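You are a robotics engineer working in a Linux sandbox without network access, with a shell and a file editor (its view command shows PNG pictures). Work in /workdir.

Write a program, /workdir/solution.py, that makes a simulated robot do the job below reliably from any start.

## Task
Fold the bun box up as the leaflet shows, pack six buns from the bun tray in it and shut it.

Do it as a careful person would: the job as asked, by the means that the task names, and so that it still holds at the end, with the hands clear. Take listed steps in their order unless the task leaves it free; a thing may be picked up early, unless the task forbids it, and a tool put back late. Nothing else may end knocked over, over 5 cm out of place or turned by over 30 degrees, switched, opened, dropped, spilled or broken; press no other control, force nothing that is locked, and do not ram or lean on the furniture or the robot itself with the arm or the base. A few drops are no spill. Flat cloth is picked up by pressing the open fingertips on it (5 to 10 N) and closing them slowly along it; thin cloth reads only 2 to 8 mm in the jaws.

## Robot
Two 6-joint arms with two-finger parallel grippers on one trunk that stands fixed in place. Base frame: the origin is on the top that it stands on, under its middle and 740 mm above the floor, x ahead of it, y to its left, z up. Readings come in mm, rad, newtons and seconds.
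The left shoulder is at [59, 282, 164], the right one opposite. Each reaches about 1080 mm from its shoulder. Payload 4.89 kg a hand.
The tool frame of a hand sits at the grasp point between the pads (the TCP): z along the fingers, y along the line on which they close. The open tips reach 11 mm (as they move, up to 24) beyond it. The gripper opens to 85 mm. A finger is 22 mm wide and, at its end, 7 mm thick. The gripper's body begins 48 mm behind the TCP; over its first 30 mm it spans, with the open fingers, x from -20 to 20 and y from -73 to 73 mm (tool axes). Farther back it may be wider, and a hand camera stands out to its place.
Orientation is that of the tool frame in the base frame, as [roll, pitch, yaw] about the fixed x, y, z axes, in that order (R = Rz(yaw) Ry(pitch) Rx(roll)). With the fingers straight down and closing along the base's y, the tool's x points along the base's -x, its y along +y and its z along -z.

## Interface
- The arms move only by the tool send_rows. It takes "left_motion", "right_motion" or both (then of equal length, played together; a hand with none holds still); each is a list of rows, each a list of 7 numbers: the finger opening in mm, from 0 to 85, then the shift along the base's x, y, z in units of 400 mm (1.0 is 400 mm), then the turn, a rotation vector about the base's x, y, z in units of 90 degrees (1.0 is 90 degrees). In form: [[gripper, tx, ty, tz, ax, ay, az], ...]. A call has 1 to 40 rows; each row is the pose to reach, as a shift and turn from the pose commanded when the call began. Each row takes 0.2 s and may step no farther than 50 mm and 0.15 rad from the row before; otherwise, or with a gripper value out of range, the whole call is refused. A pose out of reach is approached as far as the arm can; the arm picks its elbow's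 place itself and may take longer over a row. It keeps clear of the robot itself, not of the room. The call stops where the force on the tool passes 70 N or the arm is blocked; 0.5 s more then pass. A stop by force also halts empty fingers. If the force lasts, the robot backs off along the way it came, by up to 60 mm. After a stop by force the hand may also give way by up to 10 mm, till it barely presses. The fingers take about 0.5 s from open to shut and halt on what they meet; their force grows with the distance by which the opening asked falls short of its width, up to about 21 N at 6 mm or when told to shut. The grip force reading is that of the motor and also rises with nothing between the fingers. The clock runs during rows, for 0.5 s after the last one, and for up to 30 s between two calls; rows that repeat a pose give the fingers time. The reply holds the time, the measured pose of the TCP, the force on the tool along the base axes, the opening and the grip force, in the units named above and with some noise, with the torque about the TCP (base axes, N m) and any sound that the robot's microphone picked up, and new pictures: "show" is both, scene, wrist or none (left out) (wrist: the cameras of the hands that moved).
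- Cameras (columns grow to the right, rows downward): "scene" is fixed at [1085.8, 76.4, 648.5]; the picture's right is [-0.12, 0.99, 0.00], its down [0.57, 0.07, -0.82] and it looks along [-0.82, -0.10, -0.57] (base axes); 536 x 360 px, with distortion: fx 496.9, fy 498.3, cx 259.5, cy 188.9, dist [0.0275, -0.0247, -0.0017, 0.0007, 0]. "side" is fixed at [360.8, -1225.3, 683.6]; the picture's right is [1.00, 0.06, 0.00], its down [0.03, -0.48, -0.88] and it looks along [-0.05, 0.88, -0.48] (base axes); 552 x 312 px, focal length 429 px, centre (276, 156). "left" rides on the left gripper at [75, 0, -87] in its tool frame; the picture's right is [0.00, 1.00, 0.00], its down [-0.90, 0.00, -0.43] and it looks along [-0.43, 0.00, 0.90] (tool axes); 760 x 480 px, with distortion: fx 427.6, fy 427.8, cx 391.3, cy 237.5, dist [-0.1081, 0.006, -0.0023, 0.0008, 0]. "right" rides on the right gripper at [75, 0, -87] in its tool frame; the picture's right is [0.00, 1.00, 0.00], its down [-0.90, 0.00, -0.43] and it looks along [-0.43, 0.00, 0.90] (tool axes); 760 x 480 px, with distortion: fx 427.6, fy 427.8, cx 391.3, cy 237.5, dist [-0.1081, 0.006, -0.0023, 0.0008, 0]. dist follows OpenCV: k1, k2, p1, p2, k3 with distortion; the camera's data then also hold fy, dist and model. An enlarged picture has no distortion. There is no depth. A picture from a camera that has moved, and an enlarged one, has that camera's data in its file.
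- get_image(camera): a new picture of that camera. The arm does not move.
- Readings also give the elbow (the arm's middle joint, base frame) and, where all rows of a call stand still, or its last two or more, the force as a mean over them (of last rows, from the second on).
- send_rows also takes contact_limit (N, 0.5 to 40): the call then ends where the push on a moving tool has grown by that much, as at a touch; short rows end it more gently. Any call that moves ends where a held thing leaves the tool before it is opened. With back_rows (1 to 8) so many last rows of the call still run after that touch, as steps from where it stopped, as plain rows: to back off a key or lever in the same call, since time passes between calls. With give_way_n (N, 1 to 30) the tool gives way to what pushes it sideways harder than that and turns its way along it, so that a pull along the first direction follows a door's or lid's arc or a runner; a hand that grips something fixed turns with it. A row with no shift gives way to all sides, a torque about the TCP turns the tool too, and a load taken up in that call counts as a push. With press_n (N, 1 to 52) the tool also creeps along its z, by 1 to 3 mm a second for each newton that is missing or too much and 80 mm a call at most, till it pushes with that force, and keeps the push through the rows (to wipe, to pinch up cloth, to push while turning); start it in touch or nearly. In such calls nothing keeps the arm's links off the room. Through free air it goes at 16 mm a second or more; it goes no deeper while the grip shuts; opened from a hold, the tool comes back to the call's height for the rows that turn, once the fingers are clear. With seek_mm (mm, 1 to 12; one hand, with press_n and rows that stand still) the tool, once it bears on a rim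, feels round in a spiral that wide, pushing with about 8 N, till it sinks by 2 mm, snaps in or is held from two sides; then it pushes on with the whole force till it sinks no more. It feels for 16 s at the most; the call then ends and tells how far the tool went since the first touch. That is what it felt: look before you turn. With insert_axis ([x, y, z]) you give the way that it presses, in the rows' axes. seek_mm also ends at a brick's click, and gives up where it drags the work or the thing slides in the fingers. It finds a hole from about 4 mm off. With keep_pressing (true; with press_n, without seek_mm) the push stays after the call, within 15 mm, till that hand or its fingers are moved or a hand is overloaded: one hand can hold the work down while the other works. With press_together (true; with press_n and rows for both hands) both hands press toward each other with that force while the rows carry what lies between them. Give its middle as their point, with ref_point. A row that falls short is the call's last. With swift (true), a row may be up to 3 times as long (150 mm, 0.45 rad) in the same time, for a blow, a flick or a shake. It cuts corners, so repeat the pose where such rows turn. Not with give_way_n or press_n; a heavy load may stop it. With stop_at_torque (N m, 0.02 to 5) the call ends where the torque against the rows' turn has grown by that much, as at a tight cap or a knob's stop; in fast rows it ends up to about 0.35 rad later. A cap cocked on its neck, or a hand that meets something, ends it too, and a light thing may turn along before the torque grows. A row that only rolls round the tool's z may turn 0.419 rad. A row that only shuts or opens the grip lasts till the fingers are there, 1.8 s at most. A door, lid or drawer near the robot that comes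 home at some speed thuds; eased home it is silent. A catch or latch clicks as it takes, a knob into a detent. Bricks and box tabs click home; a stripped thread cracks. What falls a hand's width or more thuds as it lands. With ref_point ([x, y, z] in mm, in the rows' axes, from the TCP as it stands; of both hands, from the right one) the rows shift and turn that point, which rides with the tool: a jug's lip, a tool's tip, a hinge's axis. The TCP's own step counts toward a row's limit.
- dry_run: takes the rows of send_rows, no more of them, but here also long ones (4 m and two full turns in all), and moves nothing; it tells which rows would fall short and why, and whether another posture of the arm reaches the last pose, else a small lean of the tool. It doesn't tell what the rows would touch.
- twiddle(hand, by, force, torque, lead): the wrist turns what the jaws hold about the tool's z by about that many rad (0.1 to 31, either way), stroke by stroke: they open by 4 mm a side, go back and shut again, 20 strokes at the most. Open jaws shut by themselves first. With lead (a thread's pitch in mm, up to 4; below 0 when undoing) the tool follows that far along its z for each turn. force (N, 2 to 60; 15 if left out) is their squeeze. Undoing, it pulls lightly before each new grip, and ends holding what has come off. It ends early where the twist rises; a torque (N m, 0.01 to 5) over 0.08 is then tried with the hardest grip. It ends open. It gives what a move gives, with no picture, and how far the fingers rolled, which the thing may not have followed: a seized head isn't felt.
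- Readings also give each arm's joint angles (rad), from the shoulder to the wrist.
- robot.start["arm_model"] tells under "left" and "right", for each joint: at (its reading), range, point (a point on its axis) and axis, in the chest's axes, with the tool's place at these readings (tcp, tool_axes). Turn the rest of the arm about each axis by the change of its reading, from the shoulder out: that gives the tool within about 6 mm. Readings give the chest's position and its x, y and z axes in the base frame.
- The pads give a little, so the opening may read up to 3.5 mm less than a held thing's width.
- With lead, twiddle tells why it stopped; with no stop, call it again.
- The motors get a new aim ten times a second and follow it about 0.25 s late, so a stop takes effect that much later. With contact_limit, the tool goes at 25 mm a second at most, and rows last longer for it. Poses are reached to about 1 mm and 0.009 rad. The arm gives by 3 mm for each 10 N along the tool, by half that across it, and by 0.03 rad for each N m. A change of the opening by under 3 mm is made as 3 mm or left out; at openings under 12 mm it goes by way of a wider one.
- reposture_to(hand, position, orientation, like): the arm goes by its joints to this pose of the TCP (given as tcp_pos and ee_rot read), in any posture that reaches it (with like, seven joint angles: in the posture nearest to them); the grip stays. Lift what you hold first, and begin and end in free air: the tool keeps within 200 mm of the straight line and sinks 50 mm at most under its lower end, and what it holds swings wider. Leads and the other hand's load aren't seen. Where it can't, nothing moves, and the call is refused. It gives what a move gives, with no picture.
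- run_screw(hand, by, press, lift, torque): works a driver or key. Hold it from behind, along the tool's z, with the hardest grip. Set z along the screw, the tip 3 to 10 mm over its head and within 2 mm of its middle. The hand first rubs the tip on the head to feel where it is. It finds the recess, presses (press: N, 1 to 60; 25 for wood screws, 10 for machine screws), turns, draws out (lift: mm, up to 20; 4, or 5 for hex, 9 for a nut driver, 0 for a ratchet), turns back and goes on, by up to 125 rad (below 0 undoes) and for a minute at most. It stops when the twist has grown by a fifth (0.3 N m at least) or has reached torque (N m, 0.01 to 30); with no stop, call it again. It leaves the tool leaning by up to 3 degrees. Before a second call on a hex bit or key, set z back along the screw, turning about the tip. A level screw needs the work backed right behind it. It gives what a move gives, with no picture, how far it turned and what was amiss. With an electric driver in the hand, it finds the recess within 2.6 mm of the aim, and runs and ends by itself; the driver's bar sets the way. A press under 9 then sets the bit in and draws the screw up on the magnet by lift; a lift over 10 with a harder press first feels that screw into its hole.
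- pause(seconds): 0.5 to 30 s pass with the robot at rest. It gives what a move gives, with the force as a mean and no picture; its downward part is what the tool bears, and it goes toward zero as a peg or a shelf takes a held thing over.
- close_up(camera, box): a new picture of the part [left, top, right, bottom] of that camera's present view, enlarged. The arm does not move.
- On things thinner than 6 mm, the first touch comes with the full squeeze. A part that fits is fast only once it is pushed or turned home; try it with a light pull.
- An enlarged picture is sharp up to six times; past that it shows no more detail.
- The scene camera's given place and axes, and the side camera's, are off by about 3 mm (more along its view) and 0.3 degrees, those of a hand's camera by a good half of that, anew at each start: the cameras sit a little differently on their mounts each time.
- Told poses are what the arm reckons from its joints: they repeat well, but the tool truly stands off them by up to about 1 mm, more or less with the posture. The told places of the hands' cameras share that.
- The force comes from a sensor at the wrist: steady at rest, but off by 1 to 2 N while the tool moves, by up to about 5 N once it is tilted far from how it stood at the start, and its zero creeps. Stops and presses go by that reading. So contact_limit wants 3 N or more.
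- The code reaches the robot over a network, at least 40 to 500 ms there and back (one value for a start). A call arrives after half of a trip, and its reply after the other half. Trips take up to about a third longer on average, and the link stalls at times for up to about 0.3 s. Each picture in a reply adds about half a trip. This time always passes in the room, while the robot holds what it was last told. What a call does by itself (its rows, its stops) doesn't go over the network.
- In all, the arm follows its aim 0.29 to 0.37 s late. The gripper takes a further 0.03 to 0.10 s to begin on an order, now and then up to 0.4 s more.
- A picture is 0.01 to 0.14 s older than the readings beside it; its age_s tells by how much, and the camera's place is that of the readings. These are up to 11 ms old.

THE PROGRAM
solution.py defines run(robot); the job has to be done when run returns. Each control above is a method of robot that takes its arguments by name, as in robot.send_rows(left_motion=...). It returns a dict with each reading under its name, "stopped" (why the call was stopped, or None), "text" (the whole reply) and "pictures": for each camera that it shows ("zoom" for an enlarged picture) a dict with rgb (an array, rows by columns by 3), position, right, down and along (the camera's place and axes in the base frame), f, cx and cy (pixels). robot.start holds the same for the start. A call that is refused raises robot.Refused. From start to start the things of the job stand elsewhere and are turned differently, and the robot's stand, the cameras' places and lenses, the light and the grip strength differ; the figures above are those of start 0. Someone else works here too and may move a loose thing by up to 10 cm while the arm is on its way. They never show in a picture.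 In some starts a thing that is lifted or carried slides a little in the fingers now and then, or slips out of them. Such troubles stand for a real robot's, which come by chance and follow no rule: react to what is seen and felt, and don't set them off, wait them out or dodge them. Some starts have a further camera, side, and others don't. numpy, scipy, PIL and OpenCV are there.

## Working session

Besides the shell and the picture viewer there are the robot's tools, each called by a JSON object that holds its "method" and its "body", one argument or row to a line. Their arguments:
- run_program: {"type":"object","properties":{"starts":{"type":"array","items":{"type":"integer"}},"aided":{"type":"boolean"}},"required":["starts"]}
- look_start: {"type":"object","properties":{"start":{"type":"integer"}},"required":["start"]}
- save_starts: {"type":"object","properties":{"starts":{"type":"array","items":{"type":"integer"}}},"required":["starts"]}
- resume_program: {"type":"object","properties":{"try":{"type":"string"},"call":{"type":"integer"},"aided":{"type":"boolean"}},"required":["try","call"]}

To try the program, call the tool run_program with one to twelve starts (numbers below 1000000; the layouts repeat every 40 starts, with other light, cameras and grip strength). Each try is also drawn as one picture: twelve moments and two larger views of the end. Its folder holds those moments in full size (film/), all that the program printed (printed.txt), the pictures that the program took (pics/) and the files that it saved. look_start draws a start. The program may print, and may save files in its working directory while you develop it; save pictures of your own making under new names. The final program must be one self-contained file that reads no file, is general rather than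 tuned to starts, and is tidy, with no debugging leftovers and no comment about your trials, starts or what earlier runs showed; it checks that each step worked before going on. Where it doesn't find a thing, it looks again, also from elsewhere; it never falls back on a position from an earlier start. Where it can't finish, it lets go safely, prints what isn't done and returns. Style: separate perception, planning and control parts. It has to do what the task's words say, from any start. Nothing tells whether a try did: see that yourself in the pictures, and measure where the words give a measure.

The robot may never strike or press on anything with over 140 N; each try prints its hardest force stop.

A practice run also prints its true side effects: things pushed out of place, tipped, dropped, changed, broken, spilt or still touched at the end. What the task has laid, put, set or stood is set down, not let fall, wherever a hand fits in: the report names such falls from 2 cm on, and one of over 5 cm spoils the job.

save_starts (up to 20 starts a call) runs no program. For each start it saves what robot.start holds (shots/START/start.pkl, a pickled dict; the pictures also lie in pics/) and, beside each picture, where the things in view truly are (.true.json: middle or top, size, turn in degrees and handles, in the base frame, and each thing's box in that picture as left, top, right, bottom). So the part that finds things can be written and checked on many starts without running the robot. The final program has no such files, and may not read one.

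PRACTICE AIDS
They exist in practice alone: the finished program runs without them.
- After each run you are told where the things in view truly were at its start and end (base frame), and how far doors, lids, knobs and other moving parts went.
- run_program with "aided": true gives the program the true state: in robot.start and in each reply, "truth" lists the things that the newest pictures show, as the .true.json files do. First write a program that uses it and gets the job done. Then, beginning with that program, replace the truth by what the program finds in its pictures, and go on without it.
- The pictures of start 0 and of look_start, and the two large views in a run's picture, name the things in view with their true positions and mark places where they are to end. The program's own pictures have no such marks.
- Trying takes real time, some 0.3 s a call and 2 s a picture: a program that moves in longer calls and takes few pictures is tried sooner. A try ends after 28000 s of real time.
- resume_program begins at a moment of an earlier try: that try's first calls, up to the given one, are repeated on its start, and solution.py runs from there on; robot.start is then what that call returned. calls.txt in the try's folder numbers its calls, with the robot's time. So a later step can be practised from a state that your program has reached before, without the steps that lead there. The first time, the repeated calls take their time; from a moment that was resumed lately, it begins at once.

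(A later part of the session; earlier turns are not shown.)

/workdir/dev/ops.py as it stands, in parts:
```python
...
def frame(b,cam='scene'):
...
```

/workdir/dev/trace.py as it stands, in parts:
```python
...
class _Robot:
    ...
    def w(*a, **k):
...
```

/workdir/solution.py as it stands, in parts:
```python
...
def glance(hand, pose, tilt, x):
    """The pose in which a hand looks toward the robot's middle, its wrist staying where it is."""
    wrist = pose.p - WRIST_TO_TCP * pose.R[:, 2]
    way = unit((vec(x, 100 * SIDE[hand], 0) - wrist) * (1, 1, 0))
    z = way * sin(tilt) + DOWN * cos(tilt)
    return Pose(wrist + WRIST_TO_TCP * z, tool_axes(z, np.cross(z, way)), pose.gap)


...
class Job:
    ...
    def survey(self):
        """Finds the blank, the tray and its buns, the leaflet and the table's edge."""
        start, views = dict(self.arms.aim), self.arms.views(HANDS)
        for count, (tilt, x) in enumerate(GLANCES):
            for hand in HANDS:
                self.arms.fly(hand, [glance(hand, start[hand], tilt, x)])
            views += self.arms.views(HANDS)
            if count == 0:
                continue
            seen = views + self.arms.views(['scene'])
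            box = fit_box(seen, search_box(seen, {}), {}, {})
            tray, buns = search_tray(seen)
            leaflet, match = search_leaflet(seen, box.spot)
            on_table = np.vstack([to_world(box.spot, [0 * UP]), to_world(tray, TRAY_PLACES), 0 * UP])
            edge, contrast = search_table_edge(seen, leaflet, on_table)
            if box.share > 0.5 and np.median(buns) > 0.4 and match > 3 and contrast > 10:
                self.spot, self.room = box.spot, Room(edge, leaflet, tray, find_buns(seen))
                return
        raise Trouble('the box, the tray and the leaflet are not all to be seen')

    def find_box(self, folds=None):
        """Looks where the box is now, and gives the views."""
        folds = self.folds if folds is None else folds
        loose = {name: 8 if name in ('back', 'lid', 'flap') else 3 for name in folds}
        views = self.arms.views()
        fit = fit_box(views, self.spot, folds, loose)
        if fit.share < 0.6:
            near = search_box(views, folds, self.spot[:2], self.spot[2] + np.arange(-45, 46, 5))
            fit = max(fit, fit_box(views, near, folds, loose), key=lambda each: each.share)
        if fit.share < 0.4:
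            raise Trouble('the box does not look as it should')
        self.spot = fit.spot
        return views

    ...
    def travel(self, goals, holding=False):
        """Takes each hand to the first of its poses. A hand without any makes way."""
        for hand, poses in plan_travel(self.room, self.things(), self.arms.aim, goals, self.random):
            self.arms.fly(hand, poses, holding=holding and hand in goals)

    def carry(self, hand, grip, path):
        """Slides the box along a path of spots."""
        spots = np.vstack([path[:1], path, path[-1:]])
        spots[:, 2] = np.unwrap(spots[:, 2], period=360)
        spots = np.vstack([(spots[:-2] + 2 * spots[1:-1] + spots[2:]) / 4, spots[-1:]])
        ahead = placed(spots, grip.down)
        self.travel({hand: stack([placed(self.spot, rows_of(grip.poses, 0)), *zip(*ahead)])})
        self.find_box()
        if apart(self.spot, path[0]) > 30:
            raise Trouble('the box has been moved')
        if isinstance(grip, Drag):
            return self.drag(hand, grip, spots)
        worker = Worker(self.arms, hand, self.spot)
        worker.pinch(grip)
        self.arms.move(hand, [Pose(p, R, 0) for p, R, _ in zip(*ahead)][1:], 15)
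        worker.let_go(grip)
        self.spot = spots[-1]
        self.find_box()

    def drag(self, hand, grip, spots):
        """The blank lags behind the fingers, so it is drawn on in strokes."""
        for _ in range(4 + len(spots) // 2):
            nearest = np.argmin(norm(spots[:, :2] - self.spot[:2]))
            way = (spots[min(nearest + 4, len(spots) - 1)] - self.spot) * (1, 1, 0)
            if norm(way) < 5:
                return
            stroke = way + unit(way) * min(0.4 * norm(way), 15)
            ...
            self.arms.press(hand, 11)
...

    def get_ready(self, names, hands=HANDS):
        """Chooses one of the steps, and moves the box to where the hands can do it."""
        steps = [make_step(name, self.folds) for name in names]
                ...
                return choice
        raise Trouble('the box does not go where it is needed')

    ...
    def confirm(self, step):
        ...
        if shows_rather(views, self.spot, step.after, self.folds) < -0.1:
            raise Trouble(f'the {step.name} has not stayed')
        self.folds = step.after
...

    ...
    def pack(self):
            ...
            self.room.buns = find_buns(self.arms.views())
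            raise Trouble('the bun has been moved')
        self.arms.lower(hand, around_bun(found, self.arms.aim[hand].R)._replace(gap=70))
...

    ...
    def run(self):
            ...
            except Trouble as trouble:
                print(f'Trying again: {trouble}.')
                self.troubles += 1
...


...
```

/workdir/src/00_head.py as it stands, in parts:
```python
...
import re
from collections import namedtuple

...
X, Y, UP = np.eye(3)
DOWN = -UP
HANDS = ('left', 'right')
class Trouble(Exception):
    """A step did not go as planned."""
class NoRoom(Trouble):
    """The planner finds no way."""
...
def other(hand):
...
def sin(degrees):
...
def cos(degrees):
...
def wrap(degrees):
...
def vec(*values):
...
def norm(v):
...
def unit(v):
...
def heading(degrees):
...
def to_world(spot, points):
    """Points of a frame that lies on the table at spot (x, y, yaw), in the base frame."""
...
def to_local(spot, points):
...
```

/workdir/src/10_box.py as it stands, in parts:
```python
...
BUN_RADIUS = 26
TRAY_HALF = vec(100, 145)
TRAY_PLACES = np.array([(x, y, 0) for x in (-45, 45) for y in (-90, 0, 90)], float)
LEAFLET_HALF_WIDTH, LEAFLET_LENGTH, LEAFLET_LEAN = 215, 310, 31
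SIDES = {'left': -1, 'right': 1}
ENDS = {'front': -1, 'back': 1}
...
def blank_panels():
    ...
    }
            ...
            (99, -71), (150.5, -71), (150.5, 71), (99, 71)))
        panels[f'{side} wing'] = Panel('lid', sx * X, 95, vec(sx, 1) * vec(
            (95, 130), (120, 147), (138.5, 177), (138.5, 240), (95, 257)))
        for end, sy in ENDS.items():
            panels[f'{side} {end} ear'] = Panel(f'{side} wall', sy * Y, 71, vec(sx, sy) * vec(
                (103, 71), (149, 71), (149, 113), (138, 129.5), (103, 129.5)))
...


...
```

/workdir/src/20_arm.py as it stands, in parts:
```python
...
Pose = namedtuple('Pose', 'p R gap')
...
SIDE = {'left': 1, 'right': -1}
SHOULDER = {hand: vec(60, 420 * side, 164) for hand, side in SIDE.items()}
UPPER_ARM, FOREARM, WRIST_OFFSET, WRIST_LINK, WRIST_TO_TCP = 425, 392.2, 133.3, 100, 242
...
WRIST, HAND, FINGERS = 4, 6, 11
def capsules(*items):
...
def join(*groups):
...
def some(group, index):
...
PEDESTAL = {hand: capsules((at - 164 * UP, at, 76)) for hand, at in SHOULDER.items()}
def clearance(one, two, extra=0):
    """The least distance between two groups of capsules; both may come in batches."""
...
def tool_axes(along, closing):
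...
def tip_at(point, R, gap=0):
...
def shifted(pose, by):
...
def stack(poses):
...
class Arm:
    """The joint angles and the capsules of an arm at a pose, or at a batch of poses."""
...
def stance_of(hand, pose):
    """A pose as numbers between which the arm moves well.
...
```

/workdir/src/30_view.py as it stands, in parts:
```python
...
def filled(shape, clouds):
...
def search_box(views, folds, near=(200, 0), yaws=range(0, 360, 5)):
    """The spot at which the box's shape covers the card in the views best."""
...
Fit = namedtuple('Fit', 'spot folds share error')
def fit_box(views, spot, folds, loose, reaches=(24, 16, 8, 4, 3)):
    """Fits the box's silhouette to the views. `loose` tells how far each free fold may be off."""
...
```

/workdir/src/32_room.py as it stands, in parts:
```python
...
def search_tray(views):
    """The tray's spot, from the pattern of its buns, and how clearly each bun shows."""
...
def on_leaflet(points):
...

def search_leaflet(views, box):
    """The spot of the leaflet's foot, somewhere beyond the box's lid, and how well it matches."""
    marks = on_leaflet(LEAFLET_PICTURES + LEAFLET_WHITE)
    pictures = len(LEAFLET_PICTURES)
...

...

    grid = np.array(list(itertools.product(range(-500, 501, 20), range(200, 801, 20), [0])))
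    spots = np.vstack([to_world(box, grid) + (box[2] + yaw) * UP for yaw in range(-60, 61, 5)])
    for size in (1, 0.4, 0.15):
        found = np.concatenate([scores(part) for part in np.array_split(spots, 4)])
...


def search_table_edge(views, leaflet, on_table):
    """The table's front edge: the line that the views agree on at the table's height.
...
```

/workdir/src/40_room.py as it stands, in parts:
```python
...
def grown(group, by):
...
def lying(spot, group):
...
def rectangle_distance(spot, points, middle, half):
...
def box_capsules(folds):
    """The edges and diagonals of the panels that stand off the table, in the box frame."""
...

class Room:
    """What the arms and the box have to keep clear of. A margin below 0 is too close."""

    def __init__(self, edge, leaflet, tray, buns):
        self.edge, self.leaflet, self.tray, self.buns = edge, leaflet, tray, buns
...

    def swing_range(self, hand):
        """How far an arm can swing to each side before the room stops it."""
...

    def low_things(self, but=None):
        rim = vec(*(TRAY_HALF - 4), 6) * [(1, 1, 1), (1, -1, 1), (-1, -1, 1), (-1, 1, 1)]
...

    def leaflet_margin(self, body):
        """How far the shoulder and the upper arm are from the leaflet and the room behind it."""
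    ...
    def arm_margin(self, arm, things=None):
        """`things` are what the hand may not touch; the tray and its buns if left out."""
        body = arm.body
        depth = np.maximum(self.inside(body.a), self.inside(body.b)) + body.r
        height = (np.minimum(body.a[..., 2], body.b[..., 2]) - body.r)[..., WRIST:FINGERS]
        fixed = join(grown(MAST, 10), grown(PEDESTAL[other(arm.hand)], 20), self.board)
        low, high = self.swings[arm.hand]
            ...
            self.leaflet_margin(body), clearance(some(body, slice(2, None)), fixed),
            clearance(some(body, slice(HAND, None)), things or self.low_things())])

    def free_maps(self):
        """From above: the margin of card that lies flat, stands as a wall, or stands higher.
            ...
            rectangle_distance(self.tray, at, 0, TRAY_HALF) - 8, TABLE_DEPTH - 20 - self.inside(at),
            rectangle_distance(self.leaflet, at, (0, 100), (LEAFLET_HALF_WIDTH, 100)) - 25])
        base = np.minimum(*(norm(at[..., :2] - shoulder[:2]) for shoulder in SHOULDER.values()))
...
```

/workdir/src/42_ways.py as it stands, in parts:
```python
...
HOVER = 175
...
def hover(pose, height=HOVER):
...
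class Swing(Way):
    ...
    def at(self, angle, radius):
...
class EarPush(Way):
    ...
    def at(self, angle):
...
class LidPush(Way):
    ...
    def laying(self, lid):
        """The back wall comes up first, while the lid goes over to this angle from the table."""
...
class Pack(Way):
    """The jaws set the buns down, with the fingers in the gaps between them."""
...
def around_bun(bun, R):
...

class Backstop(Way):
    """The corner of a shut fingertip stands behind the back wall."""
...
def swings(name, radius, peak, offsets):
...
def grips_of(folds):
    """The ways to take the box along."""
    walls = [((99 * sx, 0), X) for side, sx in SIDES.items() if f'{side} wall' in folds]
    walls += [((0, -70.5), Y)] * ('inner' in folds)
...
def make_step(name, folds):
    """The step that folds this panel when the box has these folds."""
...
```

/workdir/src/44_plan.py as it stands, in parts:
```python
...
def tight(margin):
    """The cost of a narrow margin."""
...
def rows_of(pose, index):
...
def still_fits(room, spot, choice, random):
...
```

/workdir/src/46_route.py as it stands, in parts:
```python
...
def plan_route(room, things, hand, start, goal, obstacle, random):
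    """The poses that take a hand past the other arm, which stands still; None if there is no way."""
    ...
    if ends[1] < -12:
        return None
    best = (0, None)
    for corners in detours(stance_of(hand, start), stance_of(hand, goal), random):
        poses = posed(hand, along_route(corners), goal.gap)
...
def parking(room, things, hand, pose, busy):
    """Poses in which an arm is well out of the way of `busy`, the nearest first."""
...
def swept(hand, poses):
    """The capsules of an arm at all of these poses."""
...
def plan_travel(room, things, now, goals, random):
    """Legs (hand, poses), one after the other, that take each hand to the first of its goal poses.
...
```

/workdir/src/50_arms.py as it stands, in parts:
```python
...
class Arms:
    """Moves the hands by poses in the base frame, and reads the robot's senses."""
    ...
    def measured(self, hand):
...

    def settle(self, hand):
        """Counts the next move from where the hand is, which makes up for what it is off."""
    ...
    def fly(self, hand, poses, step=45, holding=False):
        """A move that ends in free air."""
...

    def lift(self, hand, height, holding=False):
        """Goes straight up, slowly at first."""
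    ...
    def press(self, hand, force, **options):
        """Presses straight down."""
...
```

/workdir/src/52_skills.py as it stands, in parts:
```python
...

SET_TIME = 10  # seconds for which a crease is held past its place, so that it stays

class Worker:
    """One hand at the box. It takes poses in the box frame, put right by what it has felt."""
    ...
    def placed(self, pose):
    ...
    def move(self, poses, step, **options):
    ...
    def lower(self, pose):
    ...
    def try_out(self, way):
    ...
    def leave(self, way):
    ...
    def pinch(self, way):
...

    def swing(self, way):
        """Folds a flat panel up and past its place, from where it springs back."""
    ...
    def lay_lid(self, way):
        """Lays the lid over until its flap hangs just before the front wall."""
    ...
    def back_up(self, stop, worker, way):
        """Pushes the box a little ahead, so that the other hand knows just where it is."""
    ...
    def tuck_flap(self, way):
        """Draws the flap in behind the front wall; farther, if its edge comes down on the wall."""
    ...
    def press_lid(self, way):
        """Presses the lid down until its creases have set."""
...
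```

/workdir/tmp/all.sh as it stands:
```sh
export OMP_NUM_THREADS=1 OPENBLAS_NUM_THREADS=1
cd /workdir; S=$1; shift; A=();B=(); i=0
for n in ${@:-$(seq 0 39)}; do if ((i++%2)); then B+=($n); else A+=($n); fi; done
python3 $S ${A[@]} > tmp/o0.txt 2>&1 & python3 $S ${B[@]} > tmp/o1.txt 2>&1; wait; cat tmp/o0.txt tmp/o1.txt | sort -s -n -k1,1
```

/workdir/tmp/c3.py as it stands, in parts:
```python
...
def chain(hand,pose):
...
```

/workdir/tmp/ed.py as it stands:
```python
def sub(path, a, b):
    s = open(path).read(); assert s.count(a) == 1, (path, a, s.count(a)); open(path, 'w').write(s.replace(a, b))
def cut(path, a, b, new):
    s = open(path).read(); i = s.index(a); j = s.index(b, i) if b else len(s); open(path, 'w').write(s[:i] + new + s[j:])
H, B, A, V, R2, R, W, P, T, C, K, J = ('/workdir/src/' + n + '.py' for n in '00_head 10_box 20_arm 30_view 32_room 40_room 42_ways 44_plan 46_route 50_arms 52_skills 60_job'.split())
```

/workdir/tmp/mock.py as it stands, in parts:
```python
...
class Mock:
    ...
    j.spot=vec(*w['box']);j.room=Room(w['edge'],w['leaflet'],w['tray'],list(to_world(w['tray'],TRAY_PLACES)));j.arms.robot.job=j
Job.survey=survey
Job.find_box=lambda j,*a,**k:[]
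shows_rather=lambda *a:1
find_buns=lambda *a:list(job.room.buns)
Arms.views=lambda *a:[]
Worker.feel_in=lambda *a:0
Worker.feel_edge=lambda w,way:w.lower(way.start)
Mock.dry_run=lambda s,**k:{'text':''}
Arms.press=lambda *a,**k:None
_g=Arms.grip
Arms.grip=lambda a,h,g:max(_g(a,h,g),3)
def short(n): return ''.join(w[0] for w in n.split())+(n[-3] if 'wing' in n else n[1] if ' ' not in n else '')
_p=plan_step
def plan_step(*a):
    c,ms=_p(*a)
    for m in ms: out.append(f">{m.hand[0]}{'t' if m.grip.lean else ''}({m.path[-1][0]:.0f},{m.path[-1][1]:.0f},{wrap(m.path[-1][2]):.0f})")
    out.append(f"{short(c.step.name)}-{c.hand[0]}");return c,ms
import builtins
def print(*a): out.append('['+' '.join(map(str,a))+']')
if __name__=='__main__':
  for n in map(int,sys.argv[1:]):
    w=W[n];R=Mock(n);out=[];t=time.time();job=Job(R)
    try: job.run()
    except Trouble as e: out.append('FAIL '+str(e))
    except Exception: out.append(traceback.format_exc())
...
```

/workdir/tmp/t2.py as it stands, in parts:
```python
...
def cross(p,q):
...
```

View /workdir/tmp/a.png

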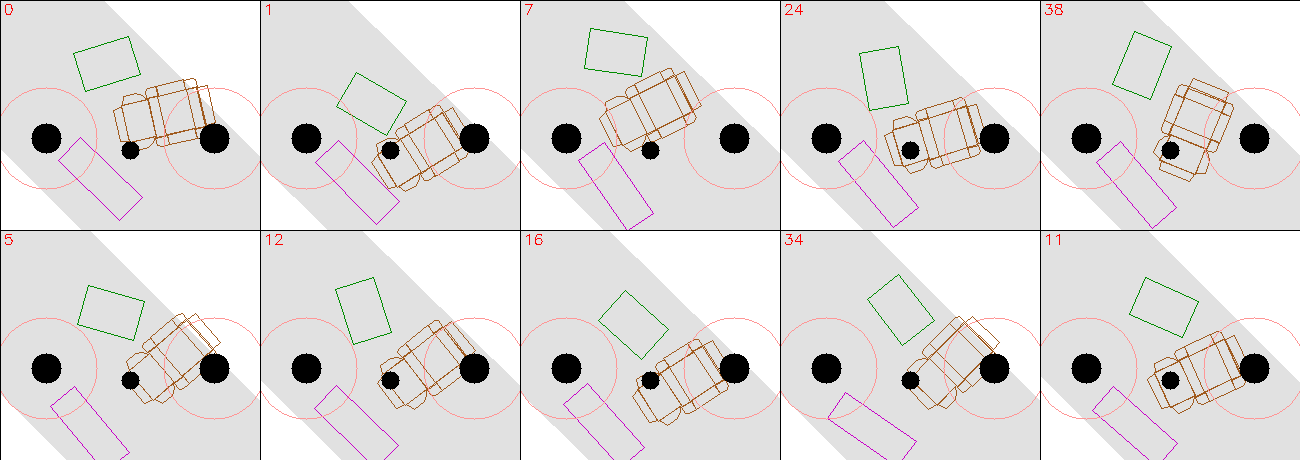

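View /workdir/tmp/b.png

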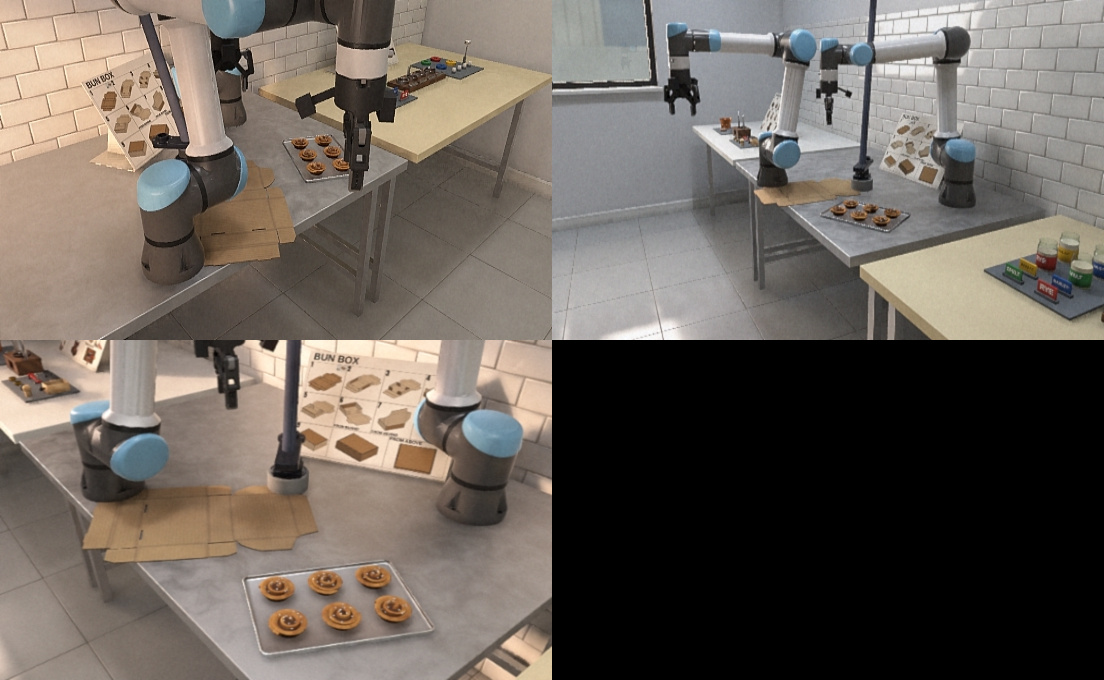

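```bash
cd /workdir/tmp && python3 - <<'E'
from ed import *
# ---- perception
cut(R2, "def search_leaflet(", "    marks = on_leaflet", '''def spots_near(spot, across, along, turned):
    """A grid of spots round this one, over these ranges in its own frame."""
    grid = np.array(list(itertools.product(range(-across, across + 1, 20),
                                           range(-along, along + 1, 20), [0])))
    return np.vstack([to_world(spot, grid) + (spot[2] + yaw) * UP
                      for yaw in range(-turned, turned + 1, 5)])


def search_leaflet(views, spots):
    """The spot of the leaflet's foot, near one of these spots, and how well it matches."""
''')
cut(R2, "    grid = np.array(list(itertools.product(range(-500", "    for size in (1, 0.4", "")
# ---- room
cut(R, "    def __init__(self, edge, leaflet, tray, buns):", "    def swing_range", '''    def __init__(self, edge, leaflet, tray, buns, home=None):
        """`home` is the leaflet's own place, which is kept free while it stands elsewhere."""
        self.edge, self.leaflet, self.tray, self.buns = edge, leaflet, tray, buns
        self.home = leaflet if home is None else home
        across = LEAFLET_HALF_WIDTH - 10
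        self.board = lying(leaflet, capsules(*[(*on_leaflet([(-across, v), (across, v)]), 42)
                                               for v in np.linspace(20, LEAFLET_LENGTH - 15, 6)]))
        self.free = self.free_maps()
        self.caution = 0  # grows while the controller finds the arms too close
        self.swings = dict.fromkeys(HANDS, (-180, 180))
        self.swings = {hand: self.swing_range(hand) for hand in HANDS}

    def having(self, **changes):
        return Room(**{'edge': self.edge, 'leaflet': self.leaflet, 'tray': self.tray,
                       'buns': self.buns, 'home': self.home, **changes})

''')
cut(R, "    def low_things(", "    def leaflet_margin", '''    def things(self, but=None):
        """The tray, the buns and the leaflet, as what a hand may not touch; but for one of them."""
        rim = vec(*(TRAY_HALF - 4), 6) * [(1, 1, 1), (1, -1, 1), (-1, -1, 1), (-1, 1, 1)]
        things = [lying(self.tray, capsules(*[(rim[i - 1], rim[i], 11) for i in range(4)]))]
        things += [bun_capsule(bun) for bun in self.buns if bun is not but]
        return join(*things, *[self.board] * (but is not self.board))

''')
sub(R, "class Room:", '''def bun_capsule(bun):
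    return capsules((bun + 10 * UP, bun + 10 * UP, BUN_RADIUS + 3))


class Room:''')
sub(R, '''        """`things` are what the hand may not touch; the tray and its buns if left out."""
''', '')
sub(R, "grown(PEDESTAL[other(arm.hand)], 20), self.board)", "grown(PEDESTAL[other(arm.hand)], 20))")
sub(R, '''            clearance(some(body, slice(HAND, None)), things or self.low_things())])''',
'''            clearance(some(body, slice(2, HAND)), self.board),
            clearance(some(body, slice(HAND, None)), things or self.things())])''')
sub(R, '''            rectangle_distance(self.leaflet, at, (0, 100), (LEAFLET_HALF_WIDTH, 100)) - 25])''',
'''            *(rectangle_distance(spot, at, (0, 100), (LEAFLET_HALF_WIDTH, 100)) - 25
              for spot in (self.leaflet, self.home))])''')
# ---- ways
sub(W, "class Backstop(Way):", '''class LeafletGrip(Way):
    """The jaws pinch a side edge of the leaflet; the poses are in the leaflet's frame."""

    def __init__(self, side, height, slant, flip):
        along = on_leaflet([(-side * cos(slant), -sin(slant))])[0]
        R = tool_axes(along, flip * np.cross(X, on_leaflet([(0, 1)])[0]))
        self.down = tip_at(on_leaflet([(side * (LEAFLET_HALF_WIDTH - 25), height)])[0], R)._replace(gap=60)
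        self.poses = stack([shifted(self.down, -85 / cos(slant) * along), self.down])


class Backstop(Way):''')
# ---- plan
s = open(P).read() + '''

def leaflet_aside(room):
    """Where the leaflet leaves the nearer shoulder free to swing, and by how much more it then can."""
    hand = min(HANDS, key=lambda hand: norm(SHOULDER[hand][:2] - room.leaflet[:2]))
    away = -np.sign(to_local(room.leaflet, SHOULDER[hand])[0]) * heading(room.leaflet[2])
    spots = [room.leaflet + shift * away for shift in (60, 85, 110, 135, 160)]
    gains = [np.ptp(room.having(leaflet=spot).swings[hand]) - np.ptp(room.swings[hand]) for spot in spots]
    enough = next(spot for spot, gain in zip(spots, gains) if gain > max(gains) - 3)
    return enough + 20 * away, max(gains)


def plan_leaflet_grip(room, things, goal):
    """The hand and the grip with which to slide the leaflet to a goal."""
    there, options = room.having(leaflet=goal), []
    for hand, side, height, slant, flip in itertools.product(
            HANDS, (-1, 1), (170, 220, 265), (30, 42, 54), (1, -1)):
        grip = LeafletGrip(side, height, slant, flip)
        margin = min(each.arm_margin(Arm(hand, placed(each.leaflet, grip.poses)), things).min()
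                     for each in (room, there))
        options.append((min(margin, 30) + slant / 10 - height / 50, margin, hand, grip))
    _, margin, hand, grip = max(options, key=lambda option: option[0])
    if margin < 0:
        raise NoRoom('no hand can take the leaflet')
    return hand, grip


def plan_looks(room, things, now, point):
    """Hands and poses from which a hand's camera looks down on a point, the best first."""
    options = []
    for hand in HANDS:
        Rs = [tool_axes(DOWN, heading(yaw)) for yaw in range(0, 360, 30)]
        aside = [(distance, distance * heading(way)) for distance in (0, 60, 120, 180)
                 for way in range(0, 360, 45 if distance else 360)]
        poses = stack([Pose(vec(*point[:2], 240 + distance / 2) + shift + 45 * R[:, 0], R, 85)
                       for distance, shift in aside for R in Rs])
        arm = Arm(hand, poses)
        costs = (np.repeat([distance for distance, _ in aside], len(Rs)) + norm(poses.p - now[hand].p) / 10
                 + abs(arm.roll - stance_of(hand, now[hand])[5]) / 6)
        costs[room.arm_margin(arm, things) < 15] = np.inf
        options += [(costs[i], hand, rows_of(poses, i)) for i in np.argsort(costs)[:1] if costs[i] < np.inf]
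    return [option[1:] for option in sorted(options, key=lambda option: option[0])]
'''
open(P, 'w').write(s)
s = open(T).read() + '''

def plan_waiting(room, things, hand, goal, busy, obstacle, random):
    """Where a hand can wait clear of `busy`, and its route from there to a goal."""
    for pose in parking(room, things, hand, goal, busy)[:10]:
        if route := plan_route(room, things, hand, pose, goal, obstacle, random):
            return pose, route
    raise Trouble('no way for the second hand')
'''
open(T, 'w').write(s)
# ---- arms
sub(C, "    def settle(self, hand):", '''    def holds(self, hand):
        """Whether the open jaws squeeze something."""
        return self.reply[f'{hand}_finger_force'] > 0.6

    def settle(self, hand):''')
sub(C, "    def lift(self, hand, height", '''    def ease_down(self, hand, pose, last):
        """Goes down to a pose, feeling its way over the last stretch. Tells whether it met something."""
        self.lower(hand, shifted(pose, last * UP))
        return self.move(hand, [pose], last / 12, contact_limit=3)

    def lift(self, hand, height''')
E
cat > ../src/60_job.py <<'E'
# ---------------------------------------------------------------- the job: looking and getting about

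GLANCES = ((26, 50), (58, 50), (40, 300), (58, -150))  # a hand's tilt, and the x that it looks toward
HALF_OPEN = ((44, 9), (50, 50), (68, 55))  # angles of the back wall and the lid, once they were raised


def glance(hand, pose, tilt, x):
    """The pose in which a hand looks toward the robot's middle, its wrist staying where it is."""
    wrist = pose.p - WRIST_TO_TCP * pose.R[:, 2]
    way = unit((vec(x, 100 * SIDE[hand], 0) - wrist) * (1, 1, 0))
    z = way * sin(tilt) + DOWN * cos(tilt)
    return Pose(wrist + WRIST_TO_TCP * z, tool_axes(z, np.cross(z, way)), pose.gap)


def apart(one, two):
    """How far a thing's outer parts move from one spot to the other."""
    return norm(one[:2] - two[:2]) + 3 * abs(wrap(one[2] - two[2]))


class Bench:
    """What is known of the things on the table, and the looks and moves that keep it known."""

    def __init__(self, robot):
        self.arms, self.random = Arms(robot), np.random.default_rng(0)
        self.rest = dict(self.arms.aim)
        self.room, self.spot, self.folds, self.filled = None, None, {}, set()

    def things(self, but=None):
        packed = [bun_capsule(to_world(self.spot, Pack.PLACES[i])) for i in self.filled]
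        return join(self.room.things(but), lying(self.spot, box_capsules(self.folds)), *packed)

    def travel(self, goals, holding=False):
        """Takes each hand to the first of its poses. A hand without any makes way."""
        for hand, poses in plan_travel(self.room, self.things(), self.arms.aim, goals, self.random):
            self.arms.fly(hand, poses, holding=holding and hand in goals)

    def go_to_rest(self):
        self.travel({hand: stack([pose]) for hand, pose in self.rest.items()})

    def survey(self):
        """Finds the blank, the tray and its buns, the leaflet and the table's edge."""
        views = self.arms.views(HANDS)
        for count, (tilt, x) in enumerate(GLANCES):
            for hand in HANDS:
                self.arms.fly(hand, [glance(hand, self.rest[hand], tilt, x)])
            views += self.arms.views(HANDS)
            if count == 0:
                continue
            seen = views + self.arms.views(['scene'])
            box = fit_box(seen, search_box(seen, {}), {}, {})
            tray, buns = search_tray(seen)
            beyond = vec(*to_world(box.spot, 500 * Y)[:2], box.spot[2])
            leaflet, match = search_leaflet(seen, spots_near(beyond, 500, 300, 60))
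            on_table = np.vstack([to_world(box.spot, [0 * UP]), to_world(tray, TRAY_PLACES), 0 * UP])
            edge, contrast = search_table_edge(seen, leaflet, on_table)
            if box.share > 0.5 and np.median(buns) > 0.4 and match > 3 and contrast > 10:
                self.spot, self.room = box.spot, Room(edge, leaflet, tray, find_buns(seen))
                return
        raise Trouble('the box, the tray and the leaflet are not all to be seen')

    def looks_at(self, point):
        """Views of a point from above, by one hand after the other."""
        for hand, pose in plan_looks(self.room, self.things(), self.arms.aim, point):
            try:
                self.travel({hand: stack([pose])})
            except NoRoom:
                continue
            yield self.arms.views([hand, other(hand), 'scene'])

    def fit(self, views, shapes):
        """The best fit of the box in one of these shapes; where it was, or else farther off."""
        def fitted(spot, folds):
            return fit_box(views, spot, folds, {name: 8 if name in ('back', 'lid', 'flap') else 3
                                                for name in folds})

        fits = [fitted(self.spot, folds) for folds in shapes]
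        if max(fit.share for fit in fits) < 0.65:
            yaws = self.spot[2] + np.arange(-45, 46, 5)
            fits += [fitted(search_box(views, folds, self.spot[:2], yaws), folds) for folds in shapes]
        return max(fits, key=lambda fit: fit.share)

    def find_box(self, *shapes, anywhere=False):
        """Looks where the box is now; `anywhere` lets the hands go for a better view."""
        for views in itertools.chain([self.arms.views()], self.looks_at(self.spot) if anywhere else ()):
            fit = self.fit(views, shapes or [self.folds])
            if fit.share > 0.45 and fit.error < 4.5:
                self.spot = fit.spot
                return views, fit
        raise Trouble('the box does not look as it should')

    def find_leaflet(self, near):
        leaflet, match = search_leaflet(self.arms.views(), spots_near(near, 120, 100, 20))
        if match < 2:
            raise Trouble('the leaflet is not to be seen')
        self.room = self.room.having(leaflet=leaflet)

    def count_packed(self):
        """Looks into the box. Notes the places that hold a bun, and gives the buns that lie astray."""
        for views in self.looks_at(self.spot):
            self.spot = self.fit(views, [self.folds]).spot
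            buns = [bun for bun in find_buns(views[:1])
                    if rectangle_distance(self.spot, bun, 0, (95, 70)) < 0]
            off = norm(np.reshape(buns, (-1, 1, 3)) - to_world(self.spot, Pack.PLACES * (1, 1, 0)))
            self.filled = set(np.flatnonzero((off < 13).any(0)).tolist())
            return [bun for bun, row in zip(buns, off) if row.min() >= 13]
        raise Trouble('no hand can look into the box')

    def take_stock(self):
        """Finds all the buns anew: in the box, on the tray and between the two."""
        buns = self.count_packed()
        for point in (self.room.tray, (self.room.tray + self.spot) / 2):
            for views in self.looks_at(point):
                if len(buns) + len(self.filled) < len(Pack.PLACES):
                    buns += [bun for bun in find_buns(views[:1]) + find_buns(views)
                             if rectangle_distance(self.spot, bun, 0, (95, 70)) > 0]
                    buns = [bun for i, bun in enumerate(buns)
                            if all(norm(bun - earlier) > 35 for earlier in buns[:i])]
                if len(buns) + len(self.filled) >= len(Pack.PLACES):
                    self.room.buns = buns
                    return
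        self.room.buns = buns

    def carry(self, hand, grip, path):
        """Slides the box along a path of spots."""
        spots = np.vstack([path[:1], path, path[-1:]])
        spots[:, 2] = np.unwrap(spots[:, 2], period=360)
        spots = np.vstack([(spots[:-2] + 2 * spots[1:-1] + spots[2:]) / 4, spots[-1:]])
        ahead = placed(spots, grip.down)
        self.travel({hand: stack([placed(self.spot, rows_of(grip.poses, 0)), *zip(*ahead)])})
        self.find_box()
        if apart(self.spot, path[0]) > 30:
            raise Trouble('the box has been moved')
        if isinstance(grip, Drag):
            return self.drag(hand, grip, spots)
        worker = Worker(self.arms, hand, self.spot)
        worker.pinch(grip)
        self.arms.move(hand, [Pose(p, R, 0) for p, R, _ in zip(*ahead)][1:], 15)
        worker.let_go(grip)
        self.spot = spots[-1]
        self.find_box()

    def drag(self, hand, grip, spots):
        """The blank lags behind the fingers, so it is drawn on in strokes."""
        for _ in range(4 + len(spots) // 2):
            nearest = np.argmin(norm(spots[:, :2] - self.spot[:2]))
            way = (spots[min(nearest + 4, len(spots) - 1)] - self.spot) * (1, 1, 0)
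            if norm(way) < 5:
                return
            stroke = way + unit(way) * min(0.4 * norm(way), 15)
            Worker(self.arms, hand, self.spot).lower(shifted(grip.down, 4 * UP))
            self.arms.press(hand, 11)
            self.arms.move(hand, [shifted(self.arms.aim[hand], stroke)], 12, press_n=11)
            self.arms.lift(hand, grip.poses.p[0, 2])
            self.spot = self.spot + 0.7 * stroke
            self.find_box()

    def slide_leaflet(self, goal):
        """Takes the leaflet by its edge and slides it to a spot."""
        self.go_to_rest()
        self.find_leaflet(self.room.leaflet)
        if apart(self.room.leaflet, goal) < 30:
            return
        start = self.room.leaflet
        hand, grip = plan_leaflet_grip(self.room, self.things(self.room.board), goal)
        self.travel({hand: placed(start, grip.poses), other(hand): stack([self.rest[other(hand)]])})
        worker = Worker(self.arms, hand, start)
        worker.take_edge(grip)
        worker.spot = goal
        worker.move([grip.down._replace(gap=0)] * 2, 8)
        self.room = self.room.having(leaflet=goal)
        worker.leave_edge(grip)
        self.go_to_rest()
        self.find_leaflet(goal)
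        if apart(self.room.leaflet, goal) > 40:
            raise Trouble('the leaflet has not come along')


# ---------------------------------------------------------------- the job: its steps

STAGES = [[f'{side} wall' for side in SIDES],
          [f'{side} {end} ear' for side in SIDES for end in ENDS], ['front'],
          [f'{side} wing' for side in SIDES] + ['flap'], ['back']]
SKILLS = {Swing: Worker.swing, EarPush: Worker.turn_ear, FrontSwing: Worker.lock_front,
          BackSwing: Worker.raise_back}
MOST_TRIES = 7  # at one step


class Job(Bench):
    def __init__(self, robot):
        super().__init__(robot)
        self.done, self.tried = [], Counter()

    def get_ready(self, names, hands=HANDS):
        """Chooses one of the steps, and moves the box to where the hands can do it."""
        steps = [make_step(name, self.folds) for name in names]
        for step in steps:
            for i, work in enumerate(step.works):
                work.cost += 30 * self.tried[step.name, i]
        for _ in range(5):
            choice, carries = plan_step(self.room, self.spot, self.folds, steps, hands, self.random)
            for carry in carries:
                self.carry(*carry)
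            if still_fits(self.room, self.spot, choice, self.random):
                self.tried[choice.step.name, choice.step.works.index(choice.work)] += 1
                return choice
        raise Trouble('the box does not go where it is needed')

    def hover_over(self, choice, goals):
        """Brings the hands to their places, and makes sure that the box is still under them."""
        self.travel(goals)
        before = self.spot
        self.find_box()
        if apart(before, self.spot) > 25 or not still_fits(self.room, self.spot, choice, self.random):
            raise Trouble('the box has been moved')
        return [Worker(self.arms, hand, self.spot) for hand in goals]

    def confirm(self, step):
        """Makes sure that the box has the shape that the step was to give it."""
        views, _ = self.find_box(step.after, self.folds, anywhere=True)
        for views in itertools.chain([views], self.looks_at(self.spot)):
            rather = shows_rather(views, self.spot, step.after, self.folds)
            if abs(rather) > 0.3:
                break
        if rather < 0.1:
            raise Trouble(f'the {step.name} has not stayed')
        self.folds = step.after
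        self.done.append(step.name)

    def fold(self, names):
        choice = self.get_ready(names)
        work, hold = choice.work, choice.hold
        worker, holder = self.hover_over(choice, {choice.hand: placed(self.spot, work.poses),
                                                  other(choice.hand): placed(self.spot, hold.poses)})
        holder.hold(hold, work.holding)
        worker.try_out(work)
        SKILLS[type(work)](worker, work)
        worker.leave(work)
        holder.let_go(hold)
        self.confirm(choice.step)

    def bun_grip(self, hand, bun):
        """The best poses over and round a bun for a hand, or None."""
        poses = [around_bun(bun, tool_axes(DOWN, heading(yaw)))._replace(gap=gap)
                 for yaw in range(0, 360, 15) for gap in (70, 60)]
        both = stack([stack([hover(pose, 125), pose]) for pose in poses])
        arm = Arm(hand, both)
        margin = self.room.arm_margin(arm, self.things(bun)).min(1)
        costs = (tight(margin) - 2 * both.gap[:, 1]
                 + abs(arm.roll[:, 1] - stance_of(hand, self.arms.aim[hand])[5]) / 10)
        costs[margin < -8] = np.inf
        return rows_of(both, costs.argmin()) if costs.min() < np.inf else None

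    def take_bun(self, hand, then):
        """Takes the bun that lies nearest to the box. Gives the pose in which it was gripped."""
        buns = sorted(self.room.buns, key=lambda bun: norm(bun[:2] - self.spot[:2]))
        bun = next((bun for bun in buns if self.bun_grip(hand, bun)), None)
        if bun is None:
            raise Trouble('no bun is within reach')
        poses = self.bun_grip(hand, bun)
        self.travel({hand: stack([*zip(*poses), *zip(*then)])})
        found = [each for each in find_buns(self.arms.views([hand])) if norm(each - bun) < 20]
        if not found:
            raise Trouble('the bun has been moved')
        grip = shifted(rows_of(poses, 1), found[0] - bun)
        if self.arms.ease_down(hand, grip, 24):
            raise Trouble('a finger came down on something')
        self.arms.grip(hand, BUN_GRIP)
        if not self.arms.holds(hand):
            raise Trouble('the jaws did not get the bun')
        self.room.buns = [each for each in self.room.buns if each is not bun]
        return grip._replace(gap=BUN_GRIP)

    def set_bun_down(self, hand, pose):
        self.arms.ease_down(hand, pose, 10)
        self.arms.grip(hand, BUN_GRIP + 11)
        self.arms.lift(hand, 130)

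    def pack(self):
        """Takes a loose bun and sets it down on a free place in the box."""
        hands = [hand for hand in HANDS if any(self.bun_grip(hand, bun) for bun in self.room.buns)]
        if not hands:
            raise Trouble('no bun is within reach')
        self.tried.clear()
        choice = self.get_ready(['bun'], hands)
        hand, place = choice.hand, min(set(range(len(Pack.PLACES))) - self.filled)
        down = around_bun(Pack.PLACES[place], choice.work.R)._replace(gap=BUN_GRIP)
        grip = self.take_bun(hand, placed(self.spot, choice.work.poses))
        try:
            self.arms.lift(hand, 100, holding=True)
            self.travel({hand: placed(self.spot, stack([hover(down, 105), down]))}, holding=True)
            before = self.spot
            self.find_box()
            if apart(before, self.spot) > 25 or not self.arms.holds(hand):
                raise Trouble('the bun or the box is not where it was')
        except Trouble:
            if self.arms.holds(hand):
                self.travel({hand: stack([hover(grip, 105), grip])})
                self.set_bun_down(hand, grip)
            raise
        self.set_bun_down(hand, placed(self.spot, down))
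        self.filled.add(place)

    def check_packed(self):
        self.take_stock()
        if len(self.filled) < len(Pack.PLACES):
            raise Trouble('not all the buns lie in their places')
        self.done.append('buns')

    def shut(self):
        choice = self.get_ready(['lid'])
        work, hold, hand = choice.work, choice.hold, choice.hand
        laid = {**self.folds, 'back': 90, 'lid': 70}
        waiting, route = plan_waiting(
            self.room, join(self.room.things(), lying(self.spot, box_capsules(laid))), other(hand),
            placed(self.spot, rows_of(hold.poses, 0)),
            join(swept(hand, placed(self.spot, work.poses))),
            Arm(hand, placed(self.spot, work.laying(160))).body, self.random)
        worker, stop = self.hover_over(choice, {hand: placed(self.spot, work.poses),
                                                other(hand): stack([waiting])})
        worker.try_out(work)
        worker.lay_lid(work)
        self.arms.fly(stop.hand, route)
        stop.back_up(hold, worker, work)
        worker.tuck_flap(work)
        worker.press_lid(work)
        stop.move([hold.at(20)], 8)
        stop.leave(hold)
        self.arms.lift(hand, HOVER)
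        self.spot = self.spot + worker.offset * (1, 1, 0)
        self.confirm(choice.step)

    def next_step(self):
        for stage in STAGES:
            if names := [name for name in stage if name not in self.done]:
                return self.fold(names)
        if len(self.filled) < len(Pack.PLACES):
            return self.pack()
        return self.shut() if 'buns' in self.done else self.check_packed()

    def let_go(self):
        for hand in HANDS:
            self.arms.settle(hand)
            pose = self.arms.measured(hand)
            if pose.p[2] < 260:
                if pose.gap > 0.5:
                    self.arms.grip(hand, min(85, pose.gap + 12))
                self.arms.lift(hand, max(130, pose.p[2] + 30))

    def look_again(self):
        """Finds out how things stand after a step that went wrong."""
        if 'buns' in self.done:
            shapes = [{**self.folds, 'back': back, 'lid': lid} for back, lid in HALF_OPEN]
            self.folds = self.find_box(*shapes, anywhere=True)[1].folds
        elif 'back' in self.done:
            self.find_box(anywhere=True)
            self.take_stock()
        else:
            self.find_box(anywhere=True)

    def persist(self, action, recover):
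        """Does something, and tries again while that goes wrong."""
        for count in range(MOST_TRIES):
            try:
                if count:
                    self.let_go()
                    recover()
                return action()
            except Trouble as trouble:
                if count == MOST_TRIES - 1:
                    raise
                print(f'Trying again: {trouble}.')
                self.room.caution += 8 * isinstance(trouble, Blocked)
                self.cramped = isinstance(trouble, NoRoom)
        return None

    def make_room(self, least):
        """Slides the leaflet aside if that lets a shoulder swing by so many degrees more."""
        goal, gain = leaflet_aside(self.room)
        if gain > least:
            self.persist(lambda: self.slide_leaflet(goal), lambda: None)

    def work(self):
        if not self.room:
            self.survey()
        self.make_room(20)
        while 'lid' not in self.done:
            self.persist(self.next_step, self.look_again)
            self.room.caution = 0

    def tidy_up(self):
        self.let_go()
        if self.room.leaflet is not self.room.home:
            self.persist(lambda: self.slide_leaflet(self.room.home), lambda: None)
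        self.go_to_rest()


def run(robot):
    job = Job(robot)
    try:
        job.work()
    except Trouble as trouble:
        missing = [name for name in [*sum(STAGES, []), 'buns', 'lid'] if name not in job.done]
        print(f'Giving up: {trouble}. Not done: {", ".join(missing)}.')
    try:
        if job.room:
            job.tidy_up()
    except Trouble as trouble:
        print(f'Not tidied up: {trouble}.')
E
python3 - <<'E'
from ed import *
sub(H, "from collections import namedtuple", "from collections import Counter, namedtuple")
sub(K, "SET_TIME = 10 ", "BUN_GRIP = 46  # the jaws' opening that holds a bun without denting it\nSET_TIME = 10 ")
sub(K, "    def swing(self, way):", '''    def take_edge(self, way):
        """Goes along the leaflet's face until the jaws are round its edge, and shuts them."""
        if self.move([way.down], 5, contact_limit=4):
            self.leave_edge(way)
            raise Trouble('a finger met the leaflet')
        if not 0.3 < self.arms.grip(self.hand, 0) < 14:
            self.leave_edge(way)
            raise Trouble('the jaws did not get the leaflet')

    def leave_edge(self, way):
        self.arms.grip(self.hand, way.down.gap)
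        self.move([rows_of(way.poses, 0)], 20)

    def swing(self, way):''')
sub(J, "            join(swept(hand, placed(self.spot, work.poses))),", "            swept(hand, placed(self.spot, work.poses)),")
sub(J, "                self.cramped = isinstance(trouble, NoRoom)\n", "")
sub(J, "        return None\n\n    def make_room", "\n    def make_room")
m = '/workdir/tmp/mock.py'
cut(m, "Job.survey=survey", "def short(", '''Job.survey=survey
Job.find_box=lambda j,*a,**k:([],None)
Job.find_leaflet=lambda j,near:None
Job.fit=lambda j,*a:Fit(j.spot,j.folds,1,1)
shows_rather=lambda *a:1
find_buns=lambda *a:list(job.room.buns)+[to_world(job.spot,Pack.PLACES[i]*(1,1,0)) for i in job.filled]
Arms.views=lambda *a:[]
Arms.holds=lambda *a:True
Worker.feel_edge=lambda w,way:w.lower(way.start)
Worker.snap_in=lambda w,way:setattr(w.arms,'heard','click')
Mock.dry_run=lambda s,**k:{'text':''}
Arms.force=lambda *a:np.zeros(3)
Arms.press=lambda *a,**k:None
_g=Arms.grip
Arms.grip=lambda a,h,g:max(_g(a,h,g),3)
_sl=Job.slide_leaflet
def sl(j,goal): out.append(f'L{norm(goal[:2]-j.room.leaflet[:2]):.0f}');_sl(j,goal)
Job.slide_leaflet=sl
MOST_TRIES=2
''')
sub(m, "    try: job.run()\n", "    try: job.work();job.tidy_up()\n")
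sub(m, """out.append(f"{short(c.step.name)}-{c.hand[0]}");""", """out.append(f"{short(c.step.name)}{c.hand[0].upper()}");""")
E
cd ..; time bash tmp/all.sh tmp/mock.py 0 1 5 7 12 16 24 34 38 11
```

```text
0 L130 [Trying again: no hand can take the leaflet.] L130 FAIL no hand can take the leaflet | 4 calls 4s sim, 2s cpu []
1 L130 [Trying again: no hand can take the leaflet.] L130 FAIL no hand can take the leaflet | 4 calls 4s sim, 2s cpu []
5 L80 [Trying again: no hand can take the leaflet.] L80 FAIL no hand can take the leaflet | 4 calls 4s sim, 2s cpu []
7 L105 [Trying again: no hand can take the leaflet.] L105 FAIL no hand can take the leaflet | 4 calls 4s sim, 2s cpu []
11 L80 [Trying again: no hand can take the leaflet.] L80 FAIL no hand can take the leaflet | 4 calls 4s sim, 3s cpu []
12 L80 [Trying again: no hand can take the leaflet.] L80 FAIL no hand can take the leaflet | 4 calls 4s sim, 2s cpu []
16 L105 [Trying again: no hand can take the leaflet.] L105 FAIL no hand can take the leaflet | 4 calls 4s sim, 2s cpu []
24 L105 [Trying again: no hand can take the leaflet.] L105 FAIL no hand can take the leaflet | 8 calls 10s sim, 3s cpu []
34 L80 [Trying again: no hand can take the leaflet.] L80 FAIL no hand can take the leaflet | 6 calls 7s sim, 2s cpu []
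38 L105 [Trying again: no hand can take the leaflet.] L105 FAIL no hand can take the leaflet | 4 calls 4s sim, 2s cpu []
real	0m12.869s
user	0m23.964s
sys	0m0.492s
```

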